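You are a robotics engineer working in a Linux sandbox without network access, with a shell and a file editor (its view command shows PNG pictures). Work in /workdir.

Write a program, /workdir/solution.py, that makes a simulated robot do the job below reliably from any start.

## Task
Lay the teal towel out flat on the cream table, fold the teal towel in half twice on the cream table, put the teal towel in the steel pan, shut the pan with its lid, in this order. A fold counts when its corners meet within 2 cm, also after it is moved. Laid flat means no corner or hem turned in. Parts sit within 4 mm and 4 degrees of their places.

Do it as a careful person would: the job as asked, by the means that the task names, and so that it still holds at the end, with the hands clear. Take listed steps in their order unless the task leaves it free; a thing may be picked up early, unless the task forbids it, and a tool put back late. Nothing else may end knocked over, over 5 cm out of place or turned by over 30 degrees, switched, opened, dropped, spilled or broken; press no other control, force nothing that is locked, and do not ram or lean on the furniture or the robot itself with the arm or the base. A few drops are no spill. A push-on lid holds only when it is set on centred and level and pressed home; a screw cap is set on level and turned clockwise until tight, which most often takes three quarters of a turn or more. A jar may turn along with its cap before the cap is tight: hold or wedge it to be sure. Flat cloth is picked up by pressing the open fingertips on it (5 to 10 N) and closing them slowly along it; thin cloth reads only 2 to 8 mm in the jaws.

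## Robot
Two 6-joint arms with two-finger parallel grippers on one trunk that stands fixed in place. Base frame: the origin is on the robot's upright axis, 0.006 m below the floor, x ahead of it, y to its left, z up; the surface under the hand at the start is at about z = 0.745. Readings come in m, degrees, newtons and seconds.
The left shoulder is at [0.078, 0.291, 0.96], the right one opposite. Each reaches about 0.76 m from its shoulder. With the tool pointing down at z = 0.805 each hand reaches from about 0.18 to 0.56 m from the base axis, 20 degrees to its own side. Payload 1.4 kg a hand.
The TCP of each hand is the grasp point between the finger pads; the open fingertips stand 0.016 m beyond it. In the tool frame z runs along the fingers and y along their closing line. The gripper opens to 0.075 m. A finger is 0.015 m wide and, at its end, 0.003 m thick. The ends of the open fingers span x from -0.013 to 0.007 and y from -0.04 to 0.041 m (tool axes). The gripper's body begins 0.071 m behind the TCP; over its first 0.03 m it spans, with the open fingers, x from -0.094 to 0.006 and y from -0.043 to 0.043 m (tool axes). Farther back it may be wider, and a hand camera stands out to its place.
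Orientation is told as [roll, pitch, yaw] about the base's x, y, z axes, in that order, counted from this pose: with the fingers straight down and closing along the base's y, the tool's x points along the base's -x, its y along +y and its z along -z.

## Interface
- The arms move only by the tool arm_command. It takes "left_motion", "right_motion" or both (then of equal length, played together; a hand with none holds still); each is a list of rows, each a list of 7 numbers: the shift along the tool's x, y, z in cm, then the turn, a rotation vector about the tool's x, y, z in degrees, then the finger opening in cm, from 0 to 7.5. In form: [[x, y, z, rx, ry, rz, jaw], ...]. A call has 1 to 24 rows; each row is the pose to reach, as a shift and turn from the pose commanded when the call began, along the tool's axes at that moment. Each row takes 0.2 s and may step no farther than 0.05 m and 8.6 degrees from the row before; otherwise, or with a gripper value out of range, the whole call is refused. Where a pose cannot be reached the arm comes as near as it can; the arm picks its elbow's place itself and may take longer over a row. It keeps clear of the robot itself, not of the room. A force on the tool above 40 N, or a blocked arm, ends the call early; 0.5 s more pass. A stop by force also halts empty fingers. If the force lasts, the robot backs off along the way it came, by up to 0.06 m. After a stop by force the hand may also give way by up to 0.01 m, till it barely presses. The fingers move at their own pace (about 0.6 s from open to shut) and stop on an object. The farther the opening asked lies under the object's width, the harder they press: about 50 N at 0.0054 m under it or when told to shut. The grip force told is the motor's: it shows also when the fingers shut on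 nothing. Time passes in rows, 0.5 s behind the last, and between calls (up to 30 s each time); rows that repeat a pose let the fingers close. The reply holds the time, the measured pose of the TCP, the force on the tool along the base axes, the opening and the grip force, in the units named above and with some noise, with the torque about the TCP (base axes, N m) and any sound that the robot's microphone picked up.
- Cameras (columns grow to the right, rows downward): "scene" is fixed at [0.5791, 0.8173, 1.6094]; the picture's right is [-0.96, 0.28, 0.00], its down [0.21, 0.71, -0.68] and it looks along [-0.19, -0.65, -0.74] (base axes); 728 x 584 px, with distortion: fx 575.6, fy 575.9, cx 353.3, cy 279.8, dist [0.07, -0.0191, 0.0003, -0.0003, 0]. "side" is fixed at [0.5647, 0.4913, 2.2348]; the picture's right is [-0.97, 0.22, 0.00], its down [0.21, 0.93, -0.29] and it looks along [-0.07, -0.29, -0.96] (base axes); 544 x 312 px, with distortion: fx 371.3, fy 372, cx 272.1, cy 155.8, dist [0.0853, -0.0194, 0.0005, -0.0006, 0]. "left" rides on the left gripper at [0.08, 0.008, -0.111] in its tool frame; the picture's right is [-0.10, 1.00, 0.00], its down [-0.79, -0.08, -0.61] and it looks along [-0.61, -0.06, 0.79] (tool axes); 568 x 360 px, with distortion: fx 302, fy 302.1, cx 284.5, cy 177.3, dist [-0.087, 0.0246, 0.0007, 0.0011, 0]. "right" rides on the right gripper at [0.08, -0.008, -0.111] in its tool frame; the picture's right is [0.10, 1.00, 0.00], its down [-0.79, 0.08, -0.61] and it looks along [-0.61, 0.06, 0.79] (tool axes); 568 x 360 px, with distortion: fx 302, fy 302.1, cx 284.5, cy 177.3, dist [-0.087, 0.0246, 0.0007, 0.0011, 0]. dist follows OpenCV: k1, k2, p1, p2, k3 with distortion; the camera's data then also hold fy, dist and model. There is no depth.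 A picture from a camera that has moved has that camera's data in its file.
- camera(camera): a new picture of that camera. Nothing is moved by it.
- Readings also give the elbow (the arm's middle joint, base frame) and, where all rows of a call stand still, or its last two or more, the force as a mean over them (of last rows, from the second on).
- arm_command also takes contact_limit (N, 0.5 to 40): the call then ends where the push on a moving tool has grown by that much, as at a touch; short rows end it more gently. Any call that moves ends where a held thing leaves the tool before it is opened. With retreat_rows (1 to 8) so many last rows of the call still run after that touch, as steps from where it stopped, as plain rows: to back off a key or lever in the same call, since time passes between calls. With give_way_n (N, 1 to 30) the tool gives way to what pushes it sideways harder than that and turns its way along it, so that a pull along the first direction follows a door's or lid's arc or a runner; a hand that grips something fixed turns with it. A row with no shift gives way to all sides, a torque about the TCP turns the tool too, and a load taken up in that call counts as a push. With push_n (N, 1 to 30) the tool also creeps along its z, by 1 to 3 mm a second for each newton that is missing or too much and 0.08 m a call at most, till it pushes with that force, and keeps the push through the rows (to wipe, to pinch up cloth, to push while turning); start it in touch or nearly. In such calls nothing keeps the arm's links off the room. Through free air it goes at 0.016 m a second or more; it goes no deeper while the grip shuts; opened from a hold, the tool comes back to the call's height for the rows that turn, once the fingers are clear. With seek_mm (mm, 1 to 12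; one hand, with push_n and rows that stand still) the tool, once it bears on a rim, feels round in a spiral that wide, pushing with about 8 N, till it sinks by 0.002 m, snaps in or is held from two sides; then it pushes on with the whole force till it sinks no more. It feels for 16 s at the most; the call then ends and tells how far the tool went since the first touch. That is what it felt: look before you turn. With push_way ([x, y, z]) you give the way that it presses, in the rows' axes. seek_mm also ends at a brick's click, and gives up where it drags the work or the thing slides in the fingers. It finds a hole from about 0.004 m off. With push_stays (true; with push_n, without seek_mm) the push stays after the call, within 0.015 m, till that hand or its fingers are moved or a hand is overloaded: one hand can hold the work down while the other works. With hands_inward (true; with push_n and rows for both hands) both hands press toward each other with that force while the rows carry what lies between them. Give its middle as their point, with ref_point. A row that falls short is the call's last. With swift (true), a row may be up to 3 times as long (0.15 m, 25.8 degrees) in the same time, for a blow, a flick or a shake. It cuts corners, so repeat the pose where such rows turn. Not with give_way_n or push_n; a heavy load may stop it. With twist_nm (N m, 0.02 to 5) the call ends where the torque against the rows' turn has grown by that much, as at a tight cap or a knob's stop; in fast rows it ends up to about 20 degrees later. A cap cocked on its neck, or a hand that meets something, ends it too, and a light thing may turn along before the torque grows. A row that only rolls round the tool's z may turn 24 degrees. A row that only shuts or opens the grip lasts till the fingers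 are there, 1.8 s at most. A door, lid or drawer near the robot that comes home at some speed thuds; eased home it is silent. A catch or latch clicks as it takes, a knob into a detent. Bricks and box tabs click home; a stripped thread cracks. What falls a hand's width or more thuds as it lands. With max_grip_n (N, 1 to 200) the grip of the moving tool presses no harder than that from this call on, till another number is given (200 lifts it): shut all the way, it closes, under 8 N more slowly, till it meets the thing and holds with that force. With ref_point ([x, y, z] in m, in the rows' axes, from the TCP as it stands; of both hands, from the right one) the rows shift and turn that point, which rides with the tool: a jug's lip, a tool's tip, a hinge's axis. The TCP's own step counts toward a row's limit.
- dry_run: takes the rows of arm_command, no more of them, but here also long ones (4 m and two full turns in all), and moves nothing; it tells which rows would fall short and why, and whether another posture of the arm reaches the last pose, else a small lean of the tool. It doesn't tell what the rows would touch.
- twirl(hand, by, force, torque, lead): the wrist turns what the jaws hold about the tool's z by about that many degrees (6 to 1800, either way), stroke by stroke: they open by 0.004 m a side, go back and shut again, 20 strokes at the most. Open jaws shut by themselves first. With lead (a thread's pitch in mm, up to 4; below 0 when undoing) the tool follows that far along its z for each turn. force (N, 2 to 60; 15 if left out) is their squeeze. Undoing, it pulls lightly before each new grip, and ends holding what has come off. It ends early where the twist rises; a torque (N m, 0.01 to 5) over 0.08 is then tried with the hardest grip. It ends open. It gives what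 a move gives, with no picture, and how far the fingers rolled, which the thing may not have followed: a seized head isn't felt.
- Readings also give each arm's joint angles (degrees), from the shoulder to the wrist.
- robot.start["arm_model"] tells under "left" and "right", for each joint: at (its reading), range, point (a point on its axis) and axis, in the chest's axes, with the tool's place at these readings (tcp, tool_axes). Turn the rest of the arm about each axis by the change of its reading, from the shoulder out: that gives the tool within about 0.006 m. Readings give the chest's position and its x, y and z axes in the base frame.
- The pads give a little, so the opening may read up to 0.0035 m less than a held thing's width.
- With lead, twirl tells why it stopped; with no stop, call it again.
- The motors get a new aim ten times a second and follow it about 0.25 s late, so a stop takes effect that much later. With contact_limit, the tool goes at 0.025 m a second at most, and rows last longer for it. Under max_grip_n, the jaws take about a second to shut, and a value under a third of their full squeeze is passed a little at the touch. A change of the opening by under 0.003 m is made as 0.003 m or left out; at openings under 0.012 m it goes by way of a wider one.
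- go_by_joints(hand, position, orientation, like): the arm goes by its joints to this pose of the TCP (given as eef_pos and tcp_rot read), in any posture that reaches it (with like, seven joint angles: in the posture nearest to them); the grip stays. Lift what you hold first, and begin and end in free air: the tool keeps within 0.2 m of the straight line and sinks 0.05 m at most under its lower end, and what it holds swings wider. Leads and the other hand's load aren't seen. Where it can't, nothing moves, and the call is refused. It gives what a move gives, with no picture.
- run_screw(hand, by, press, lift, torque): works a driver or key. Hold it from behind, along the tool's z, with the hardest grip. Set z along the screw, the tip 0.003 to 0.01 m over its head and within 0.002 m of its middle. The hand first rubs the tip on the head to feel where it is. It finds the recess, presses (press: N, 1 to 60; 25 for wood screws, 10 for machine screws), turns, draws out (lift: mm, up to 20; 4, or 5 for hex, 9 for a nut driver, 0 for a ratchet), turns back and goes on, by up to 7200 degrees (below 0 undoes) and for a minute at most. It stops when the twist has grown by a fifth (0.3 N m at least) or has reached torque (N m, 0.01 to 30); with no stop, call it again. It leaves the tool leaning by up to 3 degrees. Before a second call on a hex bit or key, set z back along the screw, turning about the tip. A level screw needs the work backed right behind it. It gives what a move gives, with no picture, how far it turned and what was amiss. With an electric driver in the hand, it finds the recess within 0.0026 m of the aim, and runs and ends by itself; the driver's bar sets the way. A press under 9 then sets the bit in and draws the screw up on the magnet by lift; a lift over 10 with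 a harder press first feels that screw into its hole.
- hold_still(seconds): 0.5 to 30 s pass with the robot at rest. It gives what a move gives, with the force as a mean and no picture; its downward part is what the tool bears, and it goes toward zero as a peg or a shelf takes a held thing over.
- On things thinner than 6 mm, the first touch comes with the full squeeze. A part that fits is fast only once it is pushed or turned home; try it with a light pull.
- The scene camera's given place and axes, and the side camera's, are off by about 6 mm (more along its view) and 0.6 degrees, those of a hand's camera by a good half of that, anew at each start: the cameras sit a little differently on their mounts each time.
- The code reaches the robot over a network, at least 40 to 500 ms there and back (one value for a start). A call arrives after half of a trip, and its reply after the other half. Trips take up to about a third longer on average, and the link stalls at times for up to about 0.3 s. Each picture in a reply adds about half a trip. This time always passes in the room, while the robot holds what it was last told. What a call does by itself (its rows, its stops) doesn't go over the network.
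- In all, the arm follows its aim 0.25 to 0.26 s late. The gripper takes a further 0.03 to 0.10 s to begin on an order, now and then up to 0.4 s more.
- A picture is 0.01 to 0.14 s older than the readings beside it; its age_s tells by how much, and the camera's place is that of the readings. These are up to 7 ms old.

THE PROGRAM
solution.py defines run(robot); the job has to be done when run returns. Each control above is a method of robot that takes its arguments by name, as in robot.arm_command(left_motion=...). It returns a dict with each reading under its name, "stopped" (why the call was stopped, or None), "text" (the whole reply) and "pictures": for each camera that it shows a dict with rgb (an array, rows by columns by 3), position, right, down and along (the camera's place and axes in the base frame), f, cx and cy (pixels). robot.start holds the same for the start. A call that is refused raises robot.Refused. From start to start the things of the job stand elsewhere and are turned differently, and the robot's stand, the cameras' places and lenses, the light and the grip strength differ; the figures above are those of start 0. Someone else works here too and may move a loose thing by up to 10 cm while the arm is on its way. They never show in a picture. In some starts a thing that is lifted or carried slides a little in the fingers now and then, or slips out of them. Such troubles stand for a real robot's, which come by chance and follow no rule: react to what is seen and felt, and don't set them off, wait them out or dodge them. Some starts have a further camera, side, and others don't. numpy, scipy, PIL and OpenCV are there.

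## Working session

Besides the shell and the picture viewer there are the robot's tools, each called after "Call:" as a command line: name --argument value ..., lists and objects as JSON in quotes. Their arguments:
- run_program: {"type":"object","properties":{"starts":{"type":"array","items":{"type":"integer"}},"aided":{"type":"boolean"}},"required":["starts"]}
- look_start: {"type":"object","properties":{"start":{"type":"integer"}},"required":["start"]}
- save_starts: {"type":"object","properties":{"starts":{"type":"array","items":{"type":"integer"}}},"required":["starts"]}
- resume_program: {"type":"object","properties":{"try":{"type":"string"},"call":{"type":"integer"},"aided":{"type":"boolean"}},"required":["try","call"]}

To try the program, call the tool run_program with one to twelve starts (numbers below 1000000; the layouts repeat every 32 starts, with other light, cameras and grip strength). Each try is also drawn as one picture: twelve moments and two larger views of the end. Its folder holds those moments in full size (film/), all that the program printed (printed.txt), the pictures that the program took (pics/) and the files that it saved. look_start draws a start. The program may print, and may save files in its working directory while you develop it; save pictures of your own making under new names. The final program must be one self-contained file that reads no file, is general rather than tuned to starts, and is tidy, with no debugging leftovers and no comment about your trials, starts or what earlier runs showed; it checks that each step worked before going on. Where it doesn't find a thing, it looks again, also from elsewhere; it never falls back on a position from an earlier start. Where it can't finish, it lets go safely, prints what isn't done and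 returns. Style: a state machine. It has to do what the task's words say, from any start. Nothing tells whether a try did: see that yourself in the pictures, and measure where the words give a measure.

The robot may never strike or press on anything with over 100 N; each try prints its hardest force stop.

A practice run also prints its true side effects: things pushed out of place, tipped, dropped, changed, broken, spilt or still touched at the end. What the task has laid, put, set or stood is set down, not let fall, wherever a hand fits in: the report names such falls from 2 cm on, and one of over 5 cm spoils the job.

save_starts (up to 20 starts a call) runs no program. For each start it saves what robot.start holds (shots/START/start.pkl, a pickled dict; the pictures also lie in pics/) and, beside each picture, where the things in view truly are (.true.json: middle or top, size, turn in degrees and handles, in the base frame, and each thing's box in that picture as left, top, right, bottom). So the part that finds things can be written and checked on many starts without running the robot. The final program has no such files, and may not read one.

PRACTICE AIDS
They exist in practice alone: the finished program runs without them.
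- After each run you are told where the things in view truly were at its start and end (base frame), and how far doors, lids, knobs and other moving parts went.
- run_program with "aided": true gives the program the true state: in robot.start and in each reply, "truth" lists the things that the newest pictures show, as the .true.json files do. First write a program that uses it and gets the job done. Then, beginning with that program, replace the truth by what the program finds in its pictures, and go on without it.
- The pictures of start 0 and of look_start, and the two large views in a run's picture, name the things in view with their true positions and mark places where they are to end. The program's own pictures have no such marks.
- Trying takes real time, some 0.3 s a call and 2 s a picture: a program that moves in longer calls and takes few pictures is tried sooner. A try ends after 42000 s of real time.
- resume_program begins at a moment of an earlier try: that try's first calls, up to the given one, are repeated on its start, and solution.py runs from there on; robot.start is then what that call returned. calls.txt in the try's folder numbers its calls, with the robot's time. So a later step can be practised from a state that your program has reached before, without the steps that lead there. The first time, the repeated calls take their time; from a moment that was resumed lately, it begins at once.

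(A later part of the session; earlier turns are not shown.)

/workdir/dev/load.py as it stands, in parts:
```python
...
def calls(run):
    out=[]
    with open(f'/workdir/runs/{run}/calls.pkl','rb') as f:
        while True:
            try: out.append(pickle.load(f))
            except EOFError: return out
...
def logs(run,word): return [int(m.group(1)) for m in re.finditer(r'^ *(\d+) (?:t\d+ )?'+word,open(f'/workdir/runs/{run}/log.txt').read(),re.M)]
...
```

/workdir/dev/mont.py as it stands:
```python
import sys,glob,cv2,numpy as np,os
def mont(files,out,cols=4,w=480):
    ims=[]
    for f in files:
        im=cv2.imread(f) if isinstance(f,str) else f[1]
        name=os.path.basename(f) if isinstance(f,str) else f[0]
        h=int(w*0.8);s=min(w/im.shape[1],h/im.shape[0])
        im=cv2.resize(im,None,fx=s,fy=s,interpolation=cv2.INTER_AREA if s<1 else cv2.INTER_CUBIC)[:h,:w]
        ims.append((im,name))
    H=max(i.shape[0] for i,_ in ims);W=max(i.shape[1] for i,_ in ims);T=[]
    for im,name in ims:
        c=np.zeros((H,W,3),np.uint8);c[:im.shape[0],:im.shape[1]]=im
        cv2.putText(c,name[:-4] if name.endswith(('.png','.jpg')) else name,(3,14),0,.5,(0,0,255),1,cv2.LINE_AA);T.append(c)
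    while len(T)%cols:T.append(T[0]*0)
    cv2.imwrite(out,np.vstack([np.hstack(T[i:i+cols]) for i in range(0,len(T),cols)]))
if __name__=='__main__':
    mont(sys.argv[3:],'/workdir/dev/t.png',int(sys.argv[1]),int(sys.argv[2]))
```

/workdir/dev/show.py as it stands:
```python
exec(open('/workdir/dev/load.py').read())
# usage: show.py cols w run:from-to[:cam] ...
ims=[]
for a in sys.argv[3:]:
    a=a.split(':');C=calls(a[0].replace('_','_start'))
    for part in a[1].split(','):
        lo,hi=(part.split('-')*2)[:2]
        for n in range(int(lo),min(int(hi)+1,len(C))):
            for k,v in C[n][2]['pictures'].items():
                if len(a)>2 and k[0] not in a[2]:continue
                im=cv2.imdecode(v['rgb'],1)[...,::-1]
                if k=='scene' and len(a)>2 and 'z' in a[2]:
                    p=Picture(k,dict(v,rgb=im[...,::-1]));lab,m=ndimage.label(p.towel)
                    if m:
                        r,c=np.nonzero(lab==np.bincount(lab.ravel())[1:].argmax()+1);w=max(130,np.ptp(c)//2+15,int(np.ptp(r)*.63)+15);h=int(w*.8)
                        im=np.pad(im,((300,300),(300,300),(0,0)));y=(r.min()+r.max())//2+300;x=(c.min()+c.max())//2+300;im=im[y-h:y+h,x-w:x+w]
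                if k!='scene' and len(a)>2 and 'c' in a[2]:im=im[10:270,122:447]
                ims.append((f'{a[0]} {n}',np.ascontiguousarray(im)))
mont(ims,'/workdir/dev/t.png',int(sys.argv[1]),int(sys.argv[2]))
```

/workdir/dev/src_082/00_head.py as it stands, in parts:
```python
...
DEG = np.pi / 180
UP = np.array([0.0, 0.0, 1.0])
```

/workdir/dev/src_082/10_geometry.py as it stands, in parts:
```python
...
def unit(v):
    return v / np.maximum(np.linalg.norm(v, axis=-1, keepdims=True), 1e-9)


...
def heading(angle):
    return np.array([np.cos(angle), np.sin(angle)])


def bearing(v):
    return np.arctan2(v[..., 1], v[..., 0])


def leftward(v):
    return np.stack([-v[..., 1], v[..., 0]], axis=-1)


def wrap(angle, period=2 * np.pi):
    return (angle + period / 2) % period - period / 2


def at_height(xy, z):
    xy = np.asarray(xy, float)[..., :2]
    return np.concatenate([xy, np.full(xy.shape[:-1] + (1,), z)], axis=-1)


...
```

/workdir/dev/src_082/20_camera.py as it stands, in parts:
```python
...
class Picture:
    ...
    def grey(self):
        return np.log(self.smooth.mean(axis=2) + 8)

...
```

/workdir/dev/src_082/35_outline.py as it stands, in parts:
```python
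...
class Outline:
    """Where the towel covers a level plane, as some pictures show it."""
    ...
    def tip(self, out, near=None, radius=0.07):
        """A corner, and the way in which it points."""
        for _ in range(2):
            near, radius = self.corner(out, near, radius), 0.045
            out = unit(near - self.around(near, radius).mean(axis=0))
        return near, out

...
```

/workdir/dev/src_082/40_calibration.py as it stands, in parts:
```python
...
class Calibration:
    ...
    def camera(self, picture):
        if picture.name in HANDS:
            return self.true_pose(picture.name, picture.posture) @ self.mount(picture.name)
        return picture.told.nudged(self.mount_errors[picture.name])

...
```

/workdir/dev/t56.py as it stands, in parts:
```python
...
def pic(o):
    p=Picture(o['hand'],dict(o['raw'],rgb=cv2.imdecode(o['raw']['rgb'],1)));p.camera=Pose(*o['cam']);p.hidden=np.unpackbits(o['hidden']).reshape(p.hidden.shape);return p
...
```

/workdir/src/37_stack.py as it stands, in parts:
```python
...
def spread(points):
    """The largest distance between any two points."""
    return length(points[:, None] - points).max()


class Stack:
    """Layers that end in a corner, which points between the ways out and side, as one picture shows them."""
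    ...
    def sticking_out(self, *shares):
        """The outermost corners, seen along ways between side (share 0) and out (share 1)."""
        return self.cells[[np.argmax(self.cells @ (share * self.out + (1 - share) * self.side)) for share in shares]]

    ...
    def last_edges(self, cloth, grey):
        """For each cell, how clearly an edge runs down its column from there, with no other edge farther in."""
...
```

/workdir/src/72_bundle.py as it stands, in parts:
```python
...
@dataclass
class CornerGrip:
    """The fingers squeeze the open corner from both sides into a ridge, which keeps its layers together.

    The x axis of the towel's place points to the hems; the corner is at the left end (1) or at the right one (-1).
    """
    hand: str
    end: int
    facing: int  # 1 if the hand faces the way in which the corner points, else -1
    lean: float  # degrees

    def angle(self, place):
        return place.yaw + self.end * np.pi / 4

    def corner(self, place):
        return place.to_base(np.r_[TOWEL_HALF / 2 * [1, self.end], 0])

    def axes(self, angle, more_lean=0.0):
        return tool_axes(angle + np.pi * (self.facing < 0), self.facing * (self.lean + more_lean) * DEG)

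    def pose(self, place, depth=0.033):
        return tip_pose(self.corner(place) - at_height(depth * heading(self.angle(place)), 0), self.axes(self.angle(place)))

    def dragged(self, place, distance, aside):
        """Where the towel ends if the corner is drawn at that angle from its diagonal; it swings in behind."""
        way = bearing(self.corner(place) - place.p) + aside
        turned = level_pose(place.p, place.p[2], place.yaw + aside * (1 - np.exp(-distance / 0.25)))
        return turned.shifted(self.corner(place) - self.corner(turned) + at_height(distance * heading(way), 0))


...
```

```bash
cd /workdir && cat src/60_world.py src/20_camera.py
```

```text
# ---------------------------------------------------------------- what is known of the table

class Scene:
    """The table, the lid and the pan, and the looks that keep their places up to date."""

    SURE, LIKELY = 0.7, 0.5

    def __init__(self, body):
        self.body = body
        self.table_z = 0.74
        self.places = {}
        self.table = None

    def clear_view(self, points):
        """Draw the arms in so that the scene camera sees these points."""
        camera = self.body.lenses["scene"].told.p
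        goals = {}
        for hand in HANDS:
            def cost(swing):
                balls = arm_balls(hand, rest_posture(hand, swing))
                gaps = segment_distance(balls[:, None, :3], points[None], camera) - balls[:, 3:]
                return np.mean(gaps.min(axis=0) < 0.02) + 0.03 * abs(swing - 15 * DEG)

            goals[hand] = rest_posture(hand, min(np.arange(-30, 121, 15) * DEG, key=cost))
        self.body.travel(goals, JAW_OPEN)

    def sighting(self, hand, target, axes, distance):
        """The pose from which the hand's camera has the target between the open fingertips."""
        lens = self.body.calibration.mount(hand).p
        return Pose(target - axes @ (lens + distance * unit(np.array([0.008, 0, FINGERTIP]) - lens)), axes)

    def viewpoints(self, hand, target, distances):
        """Postures in free air from which a hand sees the target."""
        slants = np.array([-24, -12, 0, 12, 24]) * DEG
        poses = (self.sighting(hand, target, turn([aside, -ahead, 0]) @ tool_axes(yaw * DEG), distance)
                 for yaw, ahead, aside, distance in itertools.product(range(-140, 141, 20), slants, slants, distances))
        return [posture_for(hand, pose) for pose in poses
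                if pose.p[2] > self.table_z + 0.13 and pose.p[0] < 0.62 and self.body.reaches(hand, pose, 7 * DEG)]

    def view(self, hand, target, distance, slant=0.0):
        """A picture of a place on the table from above; slant is the level part of the unit vector to the camera."""
        body, target = self.body, at_height(target, self.table_z)
        options = [q for q in self.viewpoints(hand, target, (distance, 1.25 * distance)) if body.has_room(hand, forward(hand, q)[0])]
        now = {name: body.posture(name) for name in HANDS}

        def cost(posture):
            sight = (forward(hand, posture)[0] @ body.calibration.mount(hand)).p - target
            return (length(unit(sight)[:2] - slant) + length(sight) + 0.12 * length(posture - now[hand])
                    + max(0.0, abs(posture[4]) - 20 * DEG) + 2 * (arms_gap({**now, hand: posture}) < 0.05))

        if options:
            body.travel({hand: min(options, key=cost)}, JAW_OPEN)
        return body.look(hand)

    def low_view(self, hand, target, out):
        """A picture of an edge of the towel from the side out, as flat as there is room for; None if there is none."""
        body, target = self.body, at_height(target, self.table_z)
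        for lean, distance in itertools.product((28, 22, 16, 10), (0.225, 0.26)):
            pose = self.sighting(hand, target, tool_axes(bearing(-out), lean * DEG), distance)
            way = [pose.shifted(UP * 0.08), pose]
            if self.gap_to_things(pose, JAW_OPEN) > 0.015 and all(body.reaches(hand, p) and body.has_room(hand, p) for p in way):
                for step in way:
                    body.go_to(hand, step, JAW_OPEN)
                picture = body.look(hand)
                body.go_to(hand, way[0])
                return self.without_walls(picture)
        return None

    def close_view(self, hand, target, slant=0.0):
        return self.without_walls(self.view(hand, target, 0.29, slant))

    def without_walls(self, picture):
        """Mask the walls of the pan, which mirror the towel."""
        before, picture.hidden = picture.hidden, np.zeros_like(picture.hidden)
        for wall in SOLIDS["pan"]:
            picture.hide_hull(self.places["pan"].to_base(box_corners(wall + [[-0.003], [0.003]])))
        picture.towel[picture.hidden > 0] = 0
        picture.hidden |= before
        return picture

    def gap_to_things(self, pose, jaw, names=("lid", "pan")):
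        """How far a hand at this pose is from the lid and from the pan."""
        balls = np.vstack([HAND_BALLS[:2] + [0, side * jaw / 2, 0, -0.004] for side in (1, -1)] + [HAND_BALLS[2:]])
        return min(box_gap(self.places[name].from_base(pose.to_base(balls[:, :3])), balls[:, 3], box)
                   for name in names for box in SOLIDS[name])

    def floor(self, spot):
        """The height of what a towel lies on there."""
        return self.table_z + SOLIDS["lid"][0, 1, 2] * (outside(self.places["lid"], OUTER_HALF, spot) < 0)

    def tour(self, hand, targets):
        """Pictures of each target from postures as unlike as can be."""
        chosen = []
        away = rest_posture(OTHER[hand], 70 * DEG)
        for target, count in targets:
            options = [q for q in self.viewpoints(hand, target, (0.36, 0.46, 0.6))
                       if arms_gap({hand: q, OTHER[hand]: away}) > 0.04]
            for _ in range(count if options else 0):
                chosen.append(max(options, key=lambda q: min([length((q - c) * [1, 1, 1, 1, 1.5, 1]) for c in chosen] + [2])
                                  - 3 * length(forward(hand, q)[0].p - target)))
        pictures = []
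        while chosen:
            chosen.sort(key=lambda q: -np.abs(q - self.body.posture(hand)).max())
            self.body.travel({hand: chosen.pop(), OTHER[hand]: away}, JAW_OPEN)
            pictures.append(self.body.look(hand))
        return pictures

    def search(self):
        """Find the lid and the pan roughly, anywhere on the table."""
        area = at_height(plan_grid((0.42, 0), 0, 0.6, 0.1)[:, 3:10].reshape(-1, 2), self.table_z)
        self.clear_view(area)
        found = {}
        pictures = [self.body.look("scene")]
        for swing in (-35, 0, 35, 70, None):
            for picture, name in itertools.product(pictures, FRAMES):
                score, place = search_frame(picture, name, self.table_z,
                                            avoid=found["lid"][1] if name == "pan" and "lid" in found else None)
                if score > found.get(name, (0.45,))[0]:
                    found[name] = (score, place)
            if swing is None or len(found) == 2 and min(score for score, _ in found.values()) > 0.55:
                break
            self.body.travel({hand: rest_posture(hand, swing * DEG) for hand in HANDS})
            pictures = [self.body.look(hand) for hand in HANDS]
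        if len(found) < 2:
            raise StepFailed("the lid or the pan wasn't found")
        self.places = {name: place for name, (_, place) in found.items()}

    def calibrate(self):
        """Look at the lid and the pan with every camera, and fit one true frame to it all."""
        self.search()
        pictures = [self.body.look("scene")]
        for hand in HANDS:
            near, far = sorted((place.p for place in self.places.values()), key=lambda p: length(p - SHOULDER[hand]))
            pictures += self.tour(hand, [(far, 3), (near, 4)])
        self.fit_to(pictures)
        self.table = find_table(pictures, self.places)

    def camera_fixes(self, name, pictures, known, doubt):
        """Place a thing by the first of the known cameras that sees it well, and then all cameras by the thing."""
        showing = [p for p in pictures if p.name == "scene" or length(p.project(self.places[name].p) - p.middle) < 150]
        for picture in showing:
            if picture.name in known and self.locate(name, [picture]):
                break
        return [fix_camera(p, name, self.places[name], doubt if p.name in known else 8) for p in showing]

    def fit_to(self, pictures):
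        """First by the lid, which is hard to mistake, then by both things."""
        fixes, misfits = [], []
        for names, doubt in ((["lid"], 8), (FRAMES, 4), (FRAMES, 1.5)):
            known = {fix.picture.name for fix in fixes} | {"scene"}
            fixes = [fix for name in names for fix in self.camera_fixes(name, pictures, known, doubt) if fix]
            if fixes:
                self.places, misfits = self.body.calibration.fit(fixes, self.places, pictures)
                self.table_z = self.places["lid"].p[2]
        agreeing = Counter(fix.picture.name for fix, misfit in zip(fixes, misfits) if misfit < 5)
        if min(agreeing[hand] for hand in HANDS) < 2:
            raise StepFailed("the cameras don't agree")

    def nearer_hand(self, point):
        return min(HANDS, key=lambda hand: length((point[:2] - SHOULDER[hand][:2])))

    def locate(self, name, pictures):
        """Bring a thing's place up to date; False if the pictures don't show it near its last place."""
        known = self.places[name]
        place, share = refine_place(pictures, name, known)
        if share < self.SURE or length(place.p - known.p) > 0.01:
            other = next(self.places[key] for key in FRAMES if key != name)
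            for picture in pictures:
                _, rough = search_frame(picture, name, self.table_z, known.p, 0.36, avoid=other)
                if rough is not None:
                    anew, agreeing = refine_place(pictures, name, rough, (9, 5, 3))
                    if agreeing > share + 0.1:
                        place, share = anew, agreeing
        if share > self.LIKELY:
            self.places[name] = place
        return share > self.LIKELY

    def has_moved(self, name):
        """Whether the scene camera shows a thing at another place than its last."""
        known = self.places[name]
        self.locate(name, [self.body.look("scene")])
        if length(self.places[name].p - known.p) < 0.015 and abs(wrap(self.places[name].yaw - known.yaw, np.pi)) < 4 * DEG:
            self.places[name] = known
        return self.places[name] is not known

    def find(self, name):
        """Look at a thing from close by and, if it isn't there, search for it."""
        for distance in (0.4, 0.55, 0.45):
            centre = self.places[name].p
            if self.locate(name, [self.view(self.nearer_hand(centre), centre, distance)]):
                return self.places[name]
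            if distance > 0.5:
                self.search()
        raise StepFailed(f"the {name} wasn't found")

    def survey(self, pictures, height, centre, beside):
        """The towel's outline, with further looks at the parts that these pictures don't show."""
        for _ in range(4):
            outline = Outline(pictures, self.table_z + height, centre, 0.65, True, beside)
            if len(outline.cut_off) < 12:
                break
            spot = outline.cut_off[length(outline.cut_off - outline.cells.mean(axis=0)).argmax()]
            pictures = pictures + [self.view(self.nearer_hand(spot), spot, 0.38)]
        return outline

    def overview(self, centre):
        """A picture of the table with the arms out of the way; things that were moved are found anew."""
        around = plan_grid(centre, 0, 0.28, 0.07).reshape(-1, 2)
        rims = [border(place.p, place.yaw, OUTER_HALF)[::5] for place in self.places.values()]
        self.clear_view(at_height(np.vstack([around] + rims), self.table_z))
        picture = self.body.look("scene")
        for name in FRAMES:
            if not self.locate(name, [picture]):
                centre = self.places[name].p
                self.locate(name, [self.view(self.nearer_hand(centre), centre, 0.45)])
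        for wall in SOLIDS["pan"]:
            picture.hide_hull(self.places["pan"].to_base(box_corners(wall)))
        return picture


# ---------------------------------------------------------------- pictures

class Picture:
    """A picture with its lens and the pose of its camera (axes: right, down, along)."""

    def __init__(self, name, data):
        self.name = name
        self.rgb = np.asarray(data["rgb"], np.uint8)
        self.focal = np.array([data["f"], data.get("fy", data["f"])], float)
        self.middle = np.array([data["cx"], data["cy"]], float)
        self.dist = np.asarray(data.get("dist", np.zeros(5)), float)
        axes = np.column_stack([data["right"], data["down"], data["along"]])
        self.told = Pose(np.asarray(data["position"], float), turn(turn_vector(axes)))
        self.camera = self.told
        self.posture = None
        self.hidden = np.zeros(self.rgb.shape[:2], np.uint8)

    def project(self, points, camera=None):
        local = (camera or self.camera).from_base(points)
        x, y = np.moveaxis(local[..., :2] / np.maximum(local[..., 2:], 1e-3), -1, 0)
        k1, k2, p1, p2, k3 = self.dist
        r2 = np.minimum(x * x + y * y, 1.8)
        xy = np.clip(x * y, -1, 1)
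        gain = 1 + r2 * (k1 + r2 * (k2 + r2 * k3))
        bent = np.stack([x * gain + 2 * p1 * xy + p2 * (r2 + 2 * np.minimum(x * x, 1.8)),
                         y * gain + 2 * p2 * xy + p1 * (r2 + 2 * np.minimum(y * y, 1.8))], axis=-1)
        return np.clip(bent * self.focal + self.middle, -2e4, 2e4)

    def hide_balls(self, balls):
        for ball, pixel, local in zip(balls, self.project(balls[:, :3]), self.camera.from_base(balls[:, :3])):
            if local[2] > 0.45 * length(local):
                radius = self.focal[0] * ball[3] * length(local) / local[2] ** 2
                cv2.circle(self.hidden, pixel.round().astype(int).tolist(), int(radius), 1, -1)

    def hide_hull(self, points):
        local = self.camera.from_base(points)
        ahead = points[local[:, 2] > 0.4 * length(local)]
        if len(ahead) > 2:
            cv2.fillConvexPoly(self.hidden, cv2.convexHull(self.project(ahead).round().astype(np.int32)), 1)

    def hide_fingers(self, tool, jaw):
        """Mask the fingers and the body of a hand."""
        for side in (1, -1):
            self.hide_hull(tool.to_base((FINGER + [0, jaw / 2, 0]) * [1, side, 1]))
        self.hide_hull(tool.to_base(box_corners(PALM)))

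    @cached_property
    def smooth(self):
        return cv2.GaussianBlur(self.rgb.astype(np.float32), (0, 0), 0.7)

    @cached_property
    def tealness(self):
        """How much more green and blue than red each pixel is, beyond the bright table's share."""
        red, green, blue = np.moveaxis(self.smooth + 6, 2, 0)
        ratio = np.log((green + blue) / 2 / red)
        bright = red >= 0.75 * np.percentile(red[::4, ::4], 96)
        return ratio - np.percentile(ratio[bright], 30)

    @cached_property
    def towel(self):
        """Mask of the teal pixels."""
        _, green, blue = np.moveaxis(self.smooth + 6, 2, 0)
        sure = ((self.tealness > 0.5) & (np.abs(np.log(green / blue)) < 0.32)).astype(np.uint8)
        sure = cv2.morphologyEx(sure, cv2.MORPH_OPEN, disc(1))
        grown = ndimage.binary_dilation(sure, iterations=40, mask=self.tealness > 0.4)
        grown = ndimage.binary_dilation(grown, iterations=4, mask=self.tealness > 0.29)
        return cv2.morphologyEx(grown.astype(np.uint8), cv2.MORPH_CLOSE, disc(2))

    @cached_property
    def grey(self):
        return np.log(self.smooth.mean(axis=2) + 8)

    @cached_property
    def clear_grey(self):
        """Log brightness; not a number on the robot and on the towel."""
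        return np.where(cv2.dilate(self.hidden | self.towel, disc(3)) > 0, np.float32(np.nan), self.grey)

    @cached_property
    def dark_lines(self):
        lines = cv2.morphologyEx(self.grey, cv2.MORPH_BLACKHAT, disc(9 if self.name in HANDS else 4))
        return np.where(np.isnan(self.clear_grey), np.float32(np.nan), lines)


def disc(radius):
    return cv2.getStructuringElement(cv2.MORPH_ELLIPSE, (2 * radius + 1,) * 2)


def sample(image, pixels, outside=0.0):
    pixels = np.asarray(pixels, np.float32)
    values = cv2.remap(np.asarray(image, np.float32), pixels.reshape(-1, pixels.shape[-2], 2), None,
                       cv2.INTER_LINEAR, borderValue=(outside,) * 3)
    return values.reshape(pixels.shape[:-1] + image.shape[2:])
```

```bash
cd /workdir && cat dev/t56.py; grep -h " stack " runs/07[89]_*/log.txt runs/08*/log.txt runs/09*/log.txt -H | sed 's/runs\///; s/\/log.txt: */ /; s/start//; s/ stack//; s/, /,/g' | awk '!s[$3 $5 $6]++' | cut -c1-90 | wc -l; grep " stack " runs/07[89]_*/log.txt runs/08*/log.txt runs/09*/log.txt | sed 's/runs\///; s/\/log.txt: */ /; s/start//; s/ stack//; s/, /,/g; s/\],\[/ /g; s/\[//g; s/\]//g; s/true //' | awk '!s[$3 $4 $5]++' | sort -k4,4n
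```

```text
exec(open('/workdir/dev/load.py').read())
O=pickle.load(open('/workdir/dev/corners2.pkl','rb'))
def pic(o):
    p=Picture(o['hand'],dict(o['raw'],rgb=cv2.imdecode(o['raw']['rgb'],1)));p.camera=Pose(*o['cam']);p.hidden=np.unpackbits(o['hidden']).reshape(p.hidden.shape);return p
def frame(o):
    """out (along), side (across) directions of the corner"""
    d=(o['T'].mean(0)-o['mid'])[:2];e=1 if (len(o['T'])==2 and d[1]>0) or (len(o['T'])==4 and o['run'] in('074_start13',)) else -1
    out=heading(bearing(d)+e*(34 if len(o['T'])==4 else 18.5)*DEG);return out,-e*leftward(out)
def crop(o,marks=()):
    p=pic(o);out,side=frame(o);c=o['T'][:,:2].mean(0);s=np.arange(-.025,.055,.0004);h=o['z']+(.008 if len(o['T'])==2 else .02)
    g=at_height(c-s[:,None,None]*side-s[None,:,None]*out,h);im=sample(p.rgb,p.project(g));t=sample(p.towel,p.project(g))>.5
    im=np.ascontiguousarray(np.clip(im*170/np.percentile(im[t][:,1],80),0,255).astype(np.uint8))
    for q,col in [(o['T'][-1,:2],(255,0,0))]+[(m,(255,255,0)) for m in marks]: cv2.circle(im,(int(((c-q)@out+.025)/.0004),int(((c-q)@side+.025)/.0004)),2,col,-1)
    return im
if 't56' in sys.argv[0]:
    S=[o for o in O if eval(sys.argv[1])];print(len(S));S=S[::max(1,len(S)//32)][:32]
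    mont([(f"{o['run'][1:].replace('start','')} {o['n']} e{o['el']:.0f}",crop(o)) for o in S],'/workdir/dev/t.png',8,200)
80
078_24 109 13 
078_24 76 14 
079_1 559 11 
079_10 280 12 
079_11 1199 3 
079_15 277 4 
079_17 265 8 
079_19 257 10 
079_22 257 1 
079_22 290 2 
079_5 240 9 
098_33 316 9n6l-c8 8 -3,2 3,-2 -1,5 -1,-3
079_22 288 16 11 0,-4 0,4 -4,6 1,-1
098_33 250 14n4l4c10 11 -2,0 2,0 -2,5 -7,-4
078_24 74 7 12 -1,-1 1,1 4,4 -2,-5
079_1 557 9 12 -5,0 5,0 0,10 -8,0
082_52 406 14n5l3c2 12 2,0 -2,0 -2,5 -4,-7
098_33 281 14n6l9c8 12 -4,2 4,-2 1,8 -2,-4
098_44 555 39n0l1c8 12 3,2 -3,-2 -4,2 1,-9
082_6 495 15n7l3c20 13 6,-2 -6,2 -1,6 -3,-5
082_9 387 16n2l0c6 13 2,0 -2,0 2,1 4,-12
098_44 252 19n12l13c16 13 -5,2 5,-2 1,2 -6,-8
098_44 524 14n12l1c3 13 5,-4 -5,4 -1,4 -3,-9
078_24 107 12 14 -2,-1 2,1 6,0 9,-9
079_17 263 2 14 1,0 -1,0 12,6 9,-5
079_19 255 2 14 -4,-1 4,1 3,10 2,-4
079_20 450 7 14 -5,0 5,0 -3,7 -8,-6
098_35 418 15n5l5c6 14 -1,0 1,0 -7,5 -1,-8
098_41 296 14n0l4c12 14 -1,-1 1,1 3,7 -6,-5
098_41 327 15n1l6c5 14 0,-3 0,3 6,10 1,-3
098_41 362 15n1l-c13 14 -1,-2 1,2 6,10 4,0
082_27 824 16n6l5c8 15 6,-1 -6,1 -2,6 -5,-9
082_8 244 17n2l9c11 15 -3,0 3,0 -1,13 -3,-2
082_8 525 15n4l2c14 15 1,0 -1,0 -4,7 -4,-8
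098_35 657 25n10l10c16 15 -4,0 4,0 -4,5 -9,-8
098_40 604 16n3l5c11 15 3,-5 -3,5 3,10 -5,-2
079_10 526 7 16 -3,-2 3,2 3,13 -4,-2
079_15 275 6 16 8,-2 -8,2 0,12 -5,1
079_22 255 16 16 -3,2 3,-2 1,5 8,-9
082_13 326 16n4l4c15 16 1,-3 -1,3 3,3 -8,-8
079_10 559 17 17 -6,-3 6,3 5,11 6,-4
079_11 1197 13 17 -3,2 3,-2 3,6 3,-11
079_15 307 7 17 3,-1 -3,1 14,5 14,-3
079_3 283 14 17 3,-3 -3,3 -4,13 -5,-1
079_4 767 2 17 3,-1 -3,1 2,10 10,-4
079_7 1157 18 17 -2,-1 2,1 4,5 -9,-6
095_8 31 18n6l3c14 17 -2,-1 2,1 -2,15 0,-2
098_35 450 18n2l2c5 17 1,-1 -1,1 5,-8 -7,5
098_38 374 13n4l-c35 17 -4,1 3,-1 -3,-3 2,-15
098_40 572 18n4l1c7 17 3,-2 -4,2 4,5 -7,-9
082_21 540 22n6l9c5 18 -3,1 3,-1 -1,4 -1,-14
082_6 740 22n7l6c12 18 -2,2 2,-2 -5,5 -3,-13
098_37 567 16n1l2c10 18 5,5 -5,-5 5,11 6,-3
098_39 446 23n7l7c30 18 -2,-1 2,1 -5,8 -4,-10
098_40 288 19n5l8c14 18 -4,-1 4,1 1,10 -9,-5
079_3 249 8 19 3,-3 -3,3 -2,8 -12,-7
082_12 310 17n0l2c3 19 1,-3 -1,3 4,16 1,1
082_12 331 17n3l3c6 19 1,-3 -1,3 4,16 1,1
082_12 352 20n2l4c4 19 1,-3 -1,3 4,16 1,1
079_1 588 19 20 -4,2 4,-2 -8,14 -6,-2
082_52 440 16n11l-c3 20 2,-2 -2,2 -12,12 -9,-2
082_21 821 20n7l10c14 21 -5,-1 5,1 -2,7 -14,-5
082_27 856 36n20l-c5 21 2,1 -2,-1 3,-3 7,-19
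082_9 421 16n8l-c4 21 4,-10 -4,10 1,6 -1,2
079_10 278 11 23 5,-2 -5,2 11,0 8,-16
082_6 526 21n15l-c4 23 5,-2 -5,2 2,0 7,-17
079_5 238 5 24 -2,-1 2,0 14,-1 17,-15
079_10 310 18 25 7,-1 -7,1 11,-1 11,-16
079_4 342 64 25 -1,1 1,-1 -2,22 -10,-1
082_13 359 32n13l-c11 26 -7,8 7,-8 -5,-6 -14,-17
079_20 483 11 29 -2,-12 2,12 -7,17 -13,14
098_36 345 14n8l2c9 29 -1,0 1,0 -6,28 -2,15
079_11 747 32 32 -3,1 3,-1 -11,15 4,-14
098_40 639 28n16l-c6 35 7,-11 -7,11 -5,22 -9,16
082_8 274 7n2l-c21 36 3,13 -3,-13 2,22 2,17
082_8 304 16n9l-c20 37 4,14 -4,-14 6,21 6,16
082_8 558 21n7l-c5 38 0,11 1,-11 -7,26 -2,15
098_42 437 41n17l20c4 40 -2,3 2,-3 -7,5 15,-29
098_43 485 44n23l29c11 43 -6,0 6,0 21,-32 -1,5
098_43 284 50n26l30c13 50 -6,1 6,-1 23,-35 -3,8
```

```bash
cd /workdir && cat > dev/t80.py <<'E'
exec(open('/workdir/dev/load.py').read())
# show the pictures of CHECK_FOLD ending at given calls
ims=[]
for a in sys.argv[1:]:
    run,n=a.split(':');run=run.replace('_','_start');n=int(n)
    k=max(x for x in logs(run,'CHECK_') if x<n);C=calls(run)
    ns=[i for i in range(k,n+1) if C[i][0]=='camera'][-3:]
    ns=[max(i for i in range(ns[0]) if C[i][0]=='camera' and C[i][1]['camera']=='right')]+ns
    for i in (ns+ns[-1:])[:4]:
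        for kk,v in C[i][2]['pictures'].items(): ims.append((f'{a} {i}',np.ascontiguousarray(cv2.imdecode(v['rgb'],1)[10:300,100:470,::-1])))
mont(ims,'/workdir/dev/t.png',4,400)
E
python3 dev/t80.py 098_44:555 098_35:657 098_38:374 098_39:446 098_36:345
```

```text
(no output)
```

View /workdir/dev/t.png

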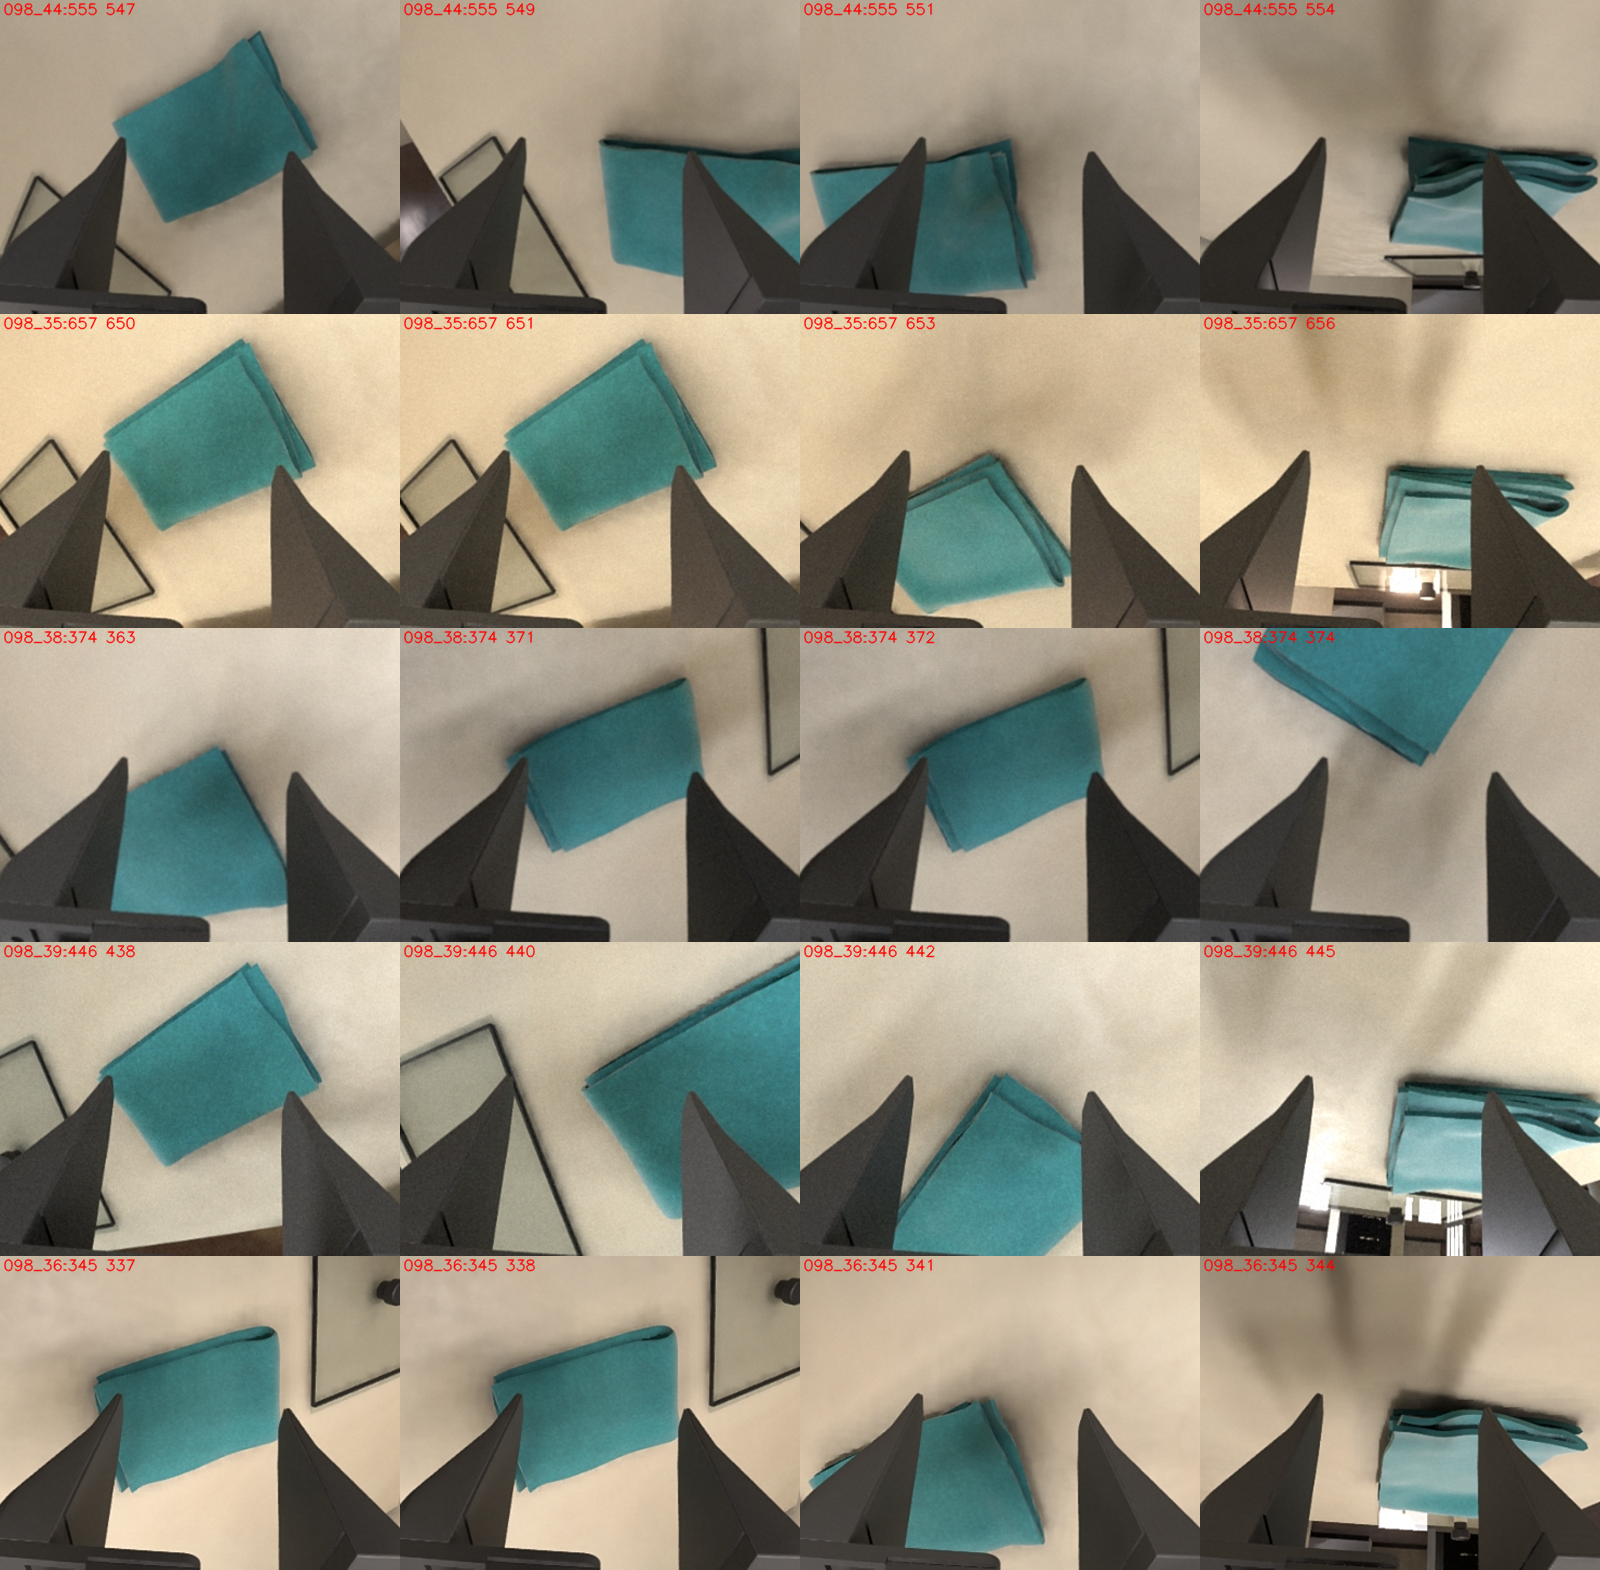

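```bash
cd /workdir && python3 dev/t55.py 082 098 2>&1 | tail -1 | cut -c1-600
cat > dev/t81.py <<'E'
exec(open('/workdir/dev/t56.py').read())
S=[o for o in O if len(o['T'])==4 and o['el']>55 and o['dist']<.45];rows=[]
for o in S:
    p=pic(o);d=(o['T'].mean(0)-o['mid'])[:2];h=o['z']+.018;T=o['T'][:,:2]
    try:
        ol=Outline([p],h,T.mean(0),.12);c,dg=ol.tip(unit(d),T.mean(0),.05)
        e=-1 if wrap(bearing(dg)-bearing(d))>0 else 1
        out=heading(bearing(d)+e*34*DEG);side=-e*leftward(out)
        s=Stack(p,h,c,out,side)
    except StepFailed: continue
    v=p.camera.p-at_height(s.corner,h);sl=v[:2]/v[2]
    sc=(s.last_edges(s.cloth,s.grey)+.02)*(s.last_edges(s.cloth.T,s.grey.T).T+.02)
    rows.append(dict(run=o['run'],n=o['n'],inpan=o['inpan'],dist=o['dist'],sl=sl,out=out,side=side,sc=sc,grid=s.grid,st=s.sticking_out(.25,.5,.75),T=o['T']-UP*o['z']))
pickle.dump(rows,open('/workdir/dev/rows.pkl','wb'));print(len(rows))
E
python3 dev/t81.py
cat > dev/t82.py <<'E'
exec(open('/workdir/dev/load.py').read())
rows=pickle.load(open('/workdir/dev/rows.pkl','rb'))
def est(r,dz,prior):
    sc=r['sc'][:70,:70];i=np.arange(70)-25;w=1/(1+(np.hypot(i[:,None],i)/prior)**2)
    top=r['grid'][np.unravel_index((sc*w).argmax(),sc.shape)]
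    return spread(np.vstack([top+dz*r['sl'],r['st']]))*1000
g=np.array([spread(r['T'][:,:2])*1000 for r in rows]);print(len(g),(g>20).sum())
for prior in (1000,30,15):
  for dz in (0,.005,.009,.013):
    e=np.array([est(r,dz,prior) for r in rows]);k=g<=20
    print(prior,dz,np.percentile((e-g)[k],[5,16,50,84,95]).round(1),[(t,int((e[k]>t).sum()),int((e[~k]<=t).sum())) for t in (16,18,20,22)])
E
python3 dev/t82.py
```

```text
2031 [((2, np.False_, 0.4, 60), 219), ((2, np.False_, 0.25, 75), 198), ((4, np.False_, 0.2, 60), 119), ((4, np.False_, 0.2, 45), 117), ((2, np.False_, 0.35, 75), 98), ((2, np.False_, 0.2, 45), 93), ((2, np.False_, 0.2, 30), 87), ((2, np.False_, 0.25, 45), 86), ((2, np.False_, 0.4, 75), 83), ((4, np.False_, 0.25, 75), 80), ((2, np.False_, 0.3, 75), 79), ((4, np.False_, 0.25, 60), 71), ((4, np.False_, 0.35, 60), 68), ((4, np.False_, 0.2, 30), 59), ((4, np.True_, 0.4, 60), 53), ((4, np.False_, 0.25, 45), 49)]
744
744 394
1000 0 [-11.   -5.7  -0.    6.2  29.3] [(16, 158, 68), (18, 105, 94), (20, 70, 130), (22, 55, 168)]
1000 0.005 [-10.5  -4.5  -0.2   4.5  30.8] [(16, 148, 68), (18, 97, 96), (20, 62, 132), (22, 49, 168)]
1000 0.009 [-10.3  -4.2  -0.3   3.8  32.1] [(16, 146, 66), (18, 96, 96), (20, 57, 127), (22, 46, 162)]
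1000 0.013 [-9.3 -4.1  0.   3.8 33. ] [(16, 155, 64), (18, 98, 93), (20, 60, 123), (22, 47, 157)]
30 0 [-11.5  -6.2  -0.6   4.5  28.8] [(16, 140, 87), (18, 93, 116), (20, 60, 163), (22, 45, 197)]
30 0.005 [-11.3  -5.3  -0.8   3.5  30.1] [(16, 136, 86), (18, 84, 117), (20, 52, 161), (22, 36, 197)]
30 0.009 [-10.8  -4.6  -0.7   3.   31. ] [(16, 131, 84), (18, 85, 115), (20, 43, 154), (22, 34, 191)]
30 0.013 [-10.   -4.6  -0.4   2.8  31.5] [(16, 138, 83), (18, 83, 110), (20, 47, 148), (22, 32, 184)]
15 0 [-11.5  -6.6  -1.2   3.8  11.2] [(16, 126, 104), (18, 78, 134), (20, 51, 178), (22, 37, 213)]
15 0.005 [-11.3  -5.6  -1.2   2.9  10.7] [(16, 121, 102), (18, 69, 135), (20, 42, 175), (22, 28, 211)]
15 0.009 [-10.8  -5.1  -1.    2.5  11.1] [(16, 122, 102), (18, 67, 132), (20, 35, 172), (22, 26, 207)]
15 0.013 [-10.2  -4.9  -0.8   2.4  10.5] [(16, 127, 99), (18, 69, 127), (20, 34, 167), (22, 26, 202)]
```

```bash
cd /workdir && for s in 33 35 37 40 41 44; do echo "== $s"; grep -E " (took o|laid|off|stow Corner|drag Corner|inpan)" runs/098_start$s/log.txt | sed 's/, /,/g; s/CornerGrip//; s/^ *//' | cut -c1-230; done; cat dev/y_lib.py dev/y4.py dev/q.sh
```

```text
== 33
252 drag (hand='left',end=-1,facing=1,lean=0) [-7,-63,0] -24
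265 took o15.7 GAP 19 [[-1,5,23],[1,3,28],[6,3,40],[-7,-11,53]]
269 off o60.8 GAP 12 [[-4,1,2],[5,-3,3],[1,7,14],[-2,-5,22]] [[-66,108,8],[74,117,14],[87,-93,11],[-60,-110,3]] 29
283 stow (hand='right',end=-1,facing=-1,lean=-15) [434,-306,749] -156 20
297 took o19.5 GAP 14 [[3,-2,22],[-4,2,23],[1,7,45],[-1,-7,45]]
303 laid 0.0157
306 off o60.5 GAP 8 [[-3,1,6],[4,-3,9],[-1,4,21],[0,-3,25]] [[63,126,21],[74,-92,9],[-67,-103,15],[-76,111,7]] 30
312 inpan [-1,14] 2 5
== 35
420 drag (hand='left',end=-1,facing=1,lean=0) [0,-63,0] -18
434 took o14.7 GAP 15 [[4,3,9],[6,2,32],[0,-6,46],[-9,0,49]]
438 off o58.3 GAP 17 [[1,0,1],[0,2,14],[5,-7,25],[-6,6,28]] [[-64,115,1],[72,116,1],[80,-93,11],[-66,-104,8]] 32
== 37
569 stow (hand='right',end=-1,facing=-1,lean=0) [370,-377,745] -84 0
583 took o11.8 GAP 17 [[7,-2,4],[-6,4,22],[2,-9,34],[-3,7,42]]
589 laid 0.0094
== 40
574 drag (hand='left',end=-1,facing=1,lean=0) [-1,-63,0] -18
588 took o14.7 GAP 13 [[-1,1,12],[-1,4,31],[6,2,39],[-3,-7,45]]
592 off o60.4 GAP 15 [[4,-7,3],[-3,3,9],[3,8,16],[-5,-4,25]] [[-71,104,3],[71,121,16],[81,-98,4],[-64,-111,9]] 31
606 stow (hand='right',end=-1,facing=-1,lean=0) [533,-301,743] -179 0
620 took o18.4 GAP 9 [[2,-4,23],[-3,4,39],[3,4,46],[-2,-4,54]]
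626 laid 0.0138
629 off o60.6 GAP 35 [[10,-20,7],[-4,1,25],[-1,12,33],[-5,6,46]] [[73,-95,23],[-73,-93,13],[-64,108,7],[70,125,33]] 47
635 inpan [1,5] -1 0
== 41
298 drag (hand='left',end=-1,facing=1,lean=0) [-3,-47,0] -18
311 took o15.0 GAP 9 [[-5,0,9],[1,2,29],[4,4,38],[0,-5,54]]
315 off o61.1 GAP 14 [[-2,-5,1],[-2,1,8],[4,8,15],[0,-4,21]] [[-69,111,1],[75,122,15],[74,-97,2],[-68,-105,9]] 28
329 stow (hand='right',end=-1,facing=-1,lean=-10) [456,-321,749] -111 10
343 took o17.3 GAP 13 [[-8,-1,16],[1,2,34],[5,5,43],[2,-6,46]]
349 laid 0.0144
352 off o61.1 GAP 14 [[-4,-4,5],[-2,0,12],[4,7,19],[1,-2,27]] [[77,113,19],[56,-104,7],[-84,-98,20],[-66,113,8]] 37
358 inpan [-6,5] -4 95
== 44
526 drag (hand='left',end=-1,facing=1,lean=0) [-2,-63,0] -19
539 took o13.7 GAP 13 [[8,1,2],[-5,3,32],[0,0,38],[-2,-4,41]]
543 off o60.2 GAP 12 [[3,4,2],[-2,0,28],[-3,4,34],[2,-7,38]] [[-65,111,2],[71,116,2],[80,-96,7],[-69,-105,13]] 39
MAX_T=9000;STOP_AT=('recover','fetch_lid','inspect')
def begin(self,h):
    global b,H,z,out,acr,e,hand,S
    S=self.scene;hand=h;b,H,z,e=self.body,self.hands,self.scene.table_z,self.end;out=-e*self.shape.along;acr=self.shape.across
    b.travel({OTHER[h]:rest_posture(OTHER[h],30*DEG)});b.look('scene');self.order=np.argsort(true_corners()[:,2])
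def tr(tag,look=None,u=None):
    if look: b.look(look)
    u=out if u is None else u;c=(true_corners()-UP*z)[JOB.order];d=c[:,:2]-c[:,:2].mean(0);a=e*leftward(u)
    print(f"~{ROBOT.n} {tag} o{b.opening(hand)*1000:.1f} lat",*mm(d@a),'| long',*mm(-d@u),'| z',*mm(c[:,2]),'| G',mm(spread(d)))
def take(self,g,frac=.5):
    c=self.shape.corners;spot=at_height(frac*c[1,-e]+(1-frac)*c[-1,-e],z)
    o=H.hover(hand,tip_pose(spot,g.axes(bearing(out),0)),.012);edge=o.edge(out,spot[:2])
    H.press(hand,g.closing(edge,out,z),JAW_OPEN,6);return b.tip(hand)[:2]
def path(g,p,u,rows,speed=.4): H.carry_end(g,[(p+u*s,h,bearing(u),t) for s,h,t in rows],speed)
def corner_frame(self):
    global o,corner,diag,w,J
    o=-out;corner=self.shape.corners[1,e];diag=unit(o+acr);J=JAW_OPEN;w=unit(.19*o+.12*acr)
def squeeze(d=.033,force=4,look=None):
    global corner,p
    g=H.grip_pose(hand,corner-d*diag,bearing(diag),0);corner=H.hover(hand,g,.012).corner(diag,corner)
    g=H.grip_pose(hand,corner-d*diag,bearing(diag),0);H.press(hand,[g]*13,J,force);tr('took',look);p=b.tip(hand)[:2]
def fly(rows,speed=.4,way=None):
    way=w if way is None else way
    H.guide({hand:[b.reaching_pose(hand,at_height(p+way*s,z+h),tool_axes(bearing(diag),l*DEG)) for s,h,l in refined(np.array(rows,float))]},speed)
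def fly2(rows,speed=.4,at=None,u=None):
    u=o if u is None else u;a=-e*leftward(u);at=p if at is None else at
    H.guide({hand:[b.reaching_pose(hand,at_height(at+u*s+a*t,z+h),tool_axes(bearing(u+a)-e*y*DEG,l*DEG,e*r*DEG)) for s,t,h,l,r,y in refined(np.array(rows,float))]},speed)
def flat(): T=TRUTH['towel'];return f"open {T['lies_open']} h{mm(T['top_z']-z)} sides {mm(length(np.diff(np.array(T['corners']+T['corners'][:1])[:,:2],axis=0)))}"
def poses(g,place,rows): return [b.reaching_pose(g.hand,place.to_base([x,g.end*y,h]),turn(place.axes@[-g.end*back*DEG,side*DEG,0])@g.axes(g.angle(place)+g.end*tw*DEG)) for x,y,h,side,back,tw in refined(np.array(rows,float))]
def quad(tag,place):
    b.look('scene');T=TRUTH['towel'];c=place.from_base(np.array(T['corners']))*[1,e,1];c=c[np.argsort((bearing(c-c.mean(0))+.3)%(2*np.pi))]
    print(f"~{ROBOT.n} {tag} o{b.opening(hand)*1000:.1f}",*['%d,%d,%d'%tuple(v) for v in mm(c)],'sides',*mm(length(c[:,:2]-np.roll(c,-1,0)[:,:2])),'h',mm(T['top_z']-z),mm(T['centre'][2]-z))


def _stow(self):
    begin(self,'right');B=self.bundle;S.find('pan');g,goal,ps=B.plan(B.grips(hand,e,self.laid))
    place=B.take(g,self.laid);quad('took',place)
    V=[[(.03,-.1,.3,0,0,20),(.03,-.1,.15,0,0,20),(0,-.04,.135,0,0,20),(-.04,.02,.11,0,0,20),(-.014,.047,.085,0,0,20),(.03,.075,.055,0,0,12),(.06,.097,.015,0,0,0)],
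       [(.0,-.16,.3,0,0,0),(0,-.16,.19,0,0,0),(-.01,-.08,.15,0,0,0),(-.04,.02,.11,0,0,10),(-.014,.047,.085,0,0,15),(.03,.075,.055,0,0,10),(.06,.097,.015,0,0,0)],
       [(.0,-.08,.3,0,0,-20),(0,-.08,.15,0,0,-20),(-.02,-.03,.135,0,0,0),(-.04,.02,.11,0,0,15),(-.014,.047,.085,0,0,20),(.03,.075,.055,0,0,12),(.06,.097,.015,0,0,0)]]
    for k,rows in enumerate(V):
        ps=poses(g,goal,rows[:1]+rows[:2]);B.lift(g,goal if k else place,ps[0]);quad('hang',goal)
        H.guide({hand:ps},.4);quad('  down',goal);H.guide({hand:poses(g,goal,rows[1:4])},.4);b.look('scene');H.guide({hand:poses(g,goal,rows[3:])},.4);quad('  laid',goal)
    B.let_go(hand);tr(' off',u=-e*goal.axes[:2,1]);quad('off',goal);S.view(hand,goal.p,.35)
    return State.INSPECT
Job.stow=_stow
#!/bin/bash
# print the trace lines of the newest run; montage of its right-hand pictures
cd /workdir; d=$(ls -dt runs/*_start* | head -1); grep "^~\|STOP\|FAILED\|Error\|^real" $d/log.txt | cut -c1-200; r=$(basename $d | sed 's/start//'); [ -n "$1" ] && python3 dev/show.py ${2:-6} ${3:-266} $r:1-400:$1
```

```bash
cd /workdir && python3 dev/show.py 6 266 098_40:605-639:rsz 098_41:328-362:rsz 098_33:282-316:rsz
```

```text
(no output)
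```

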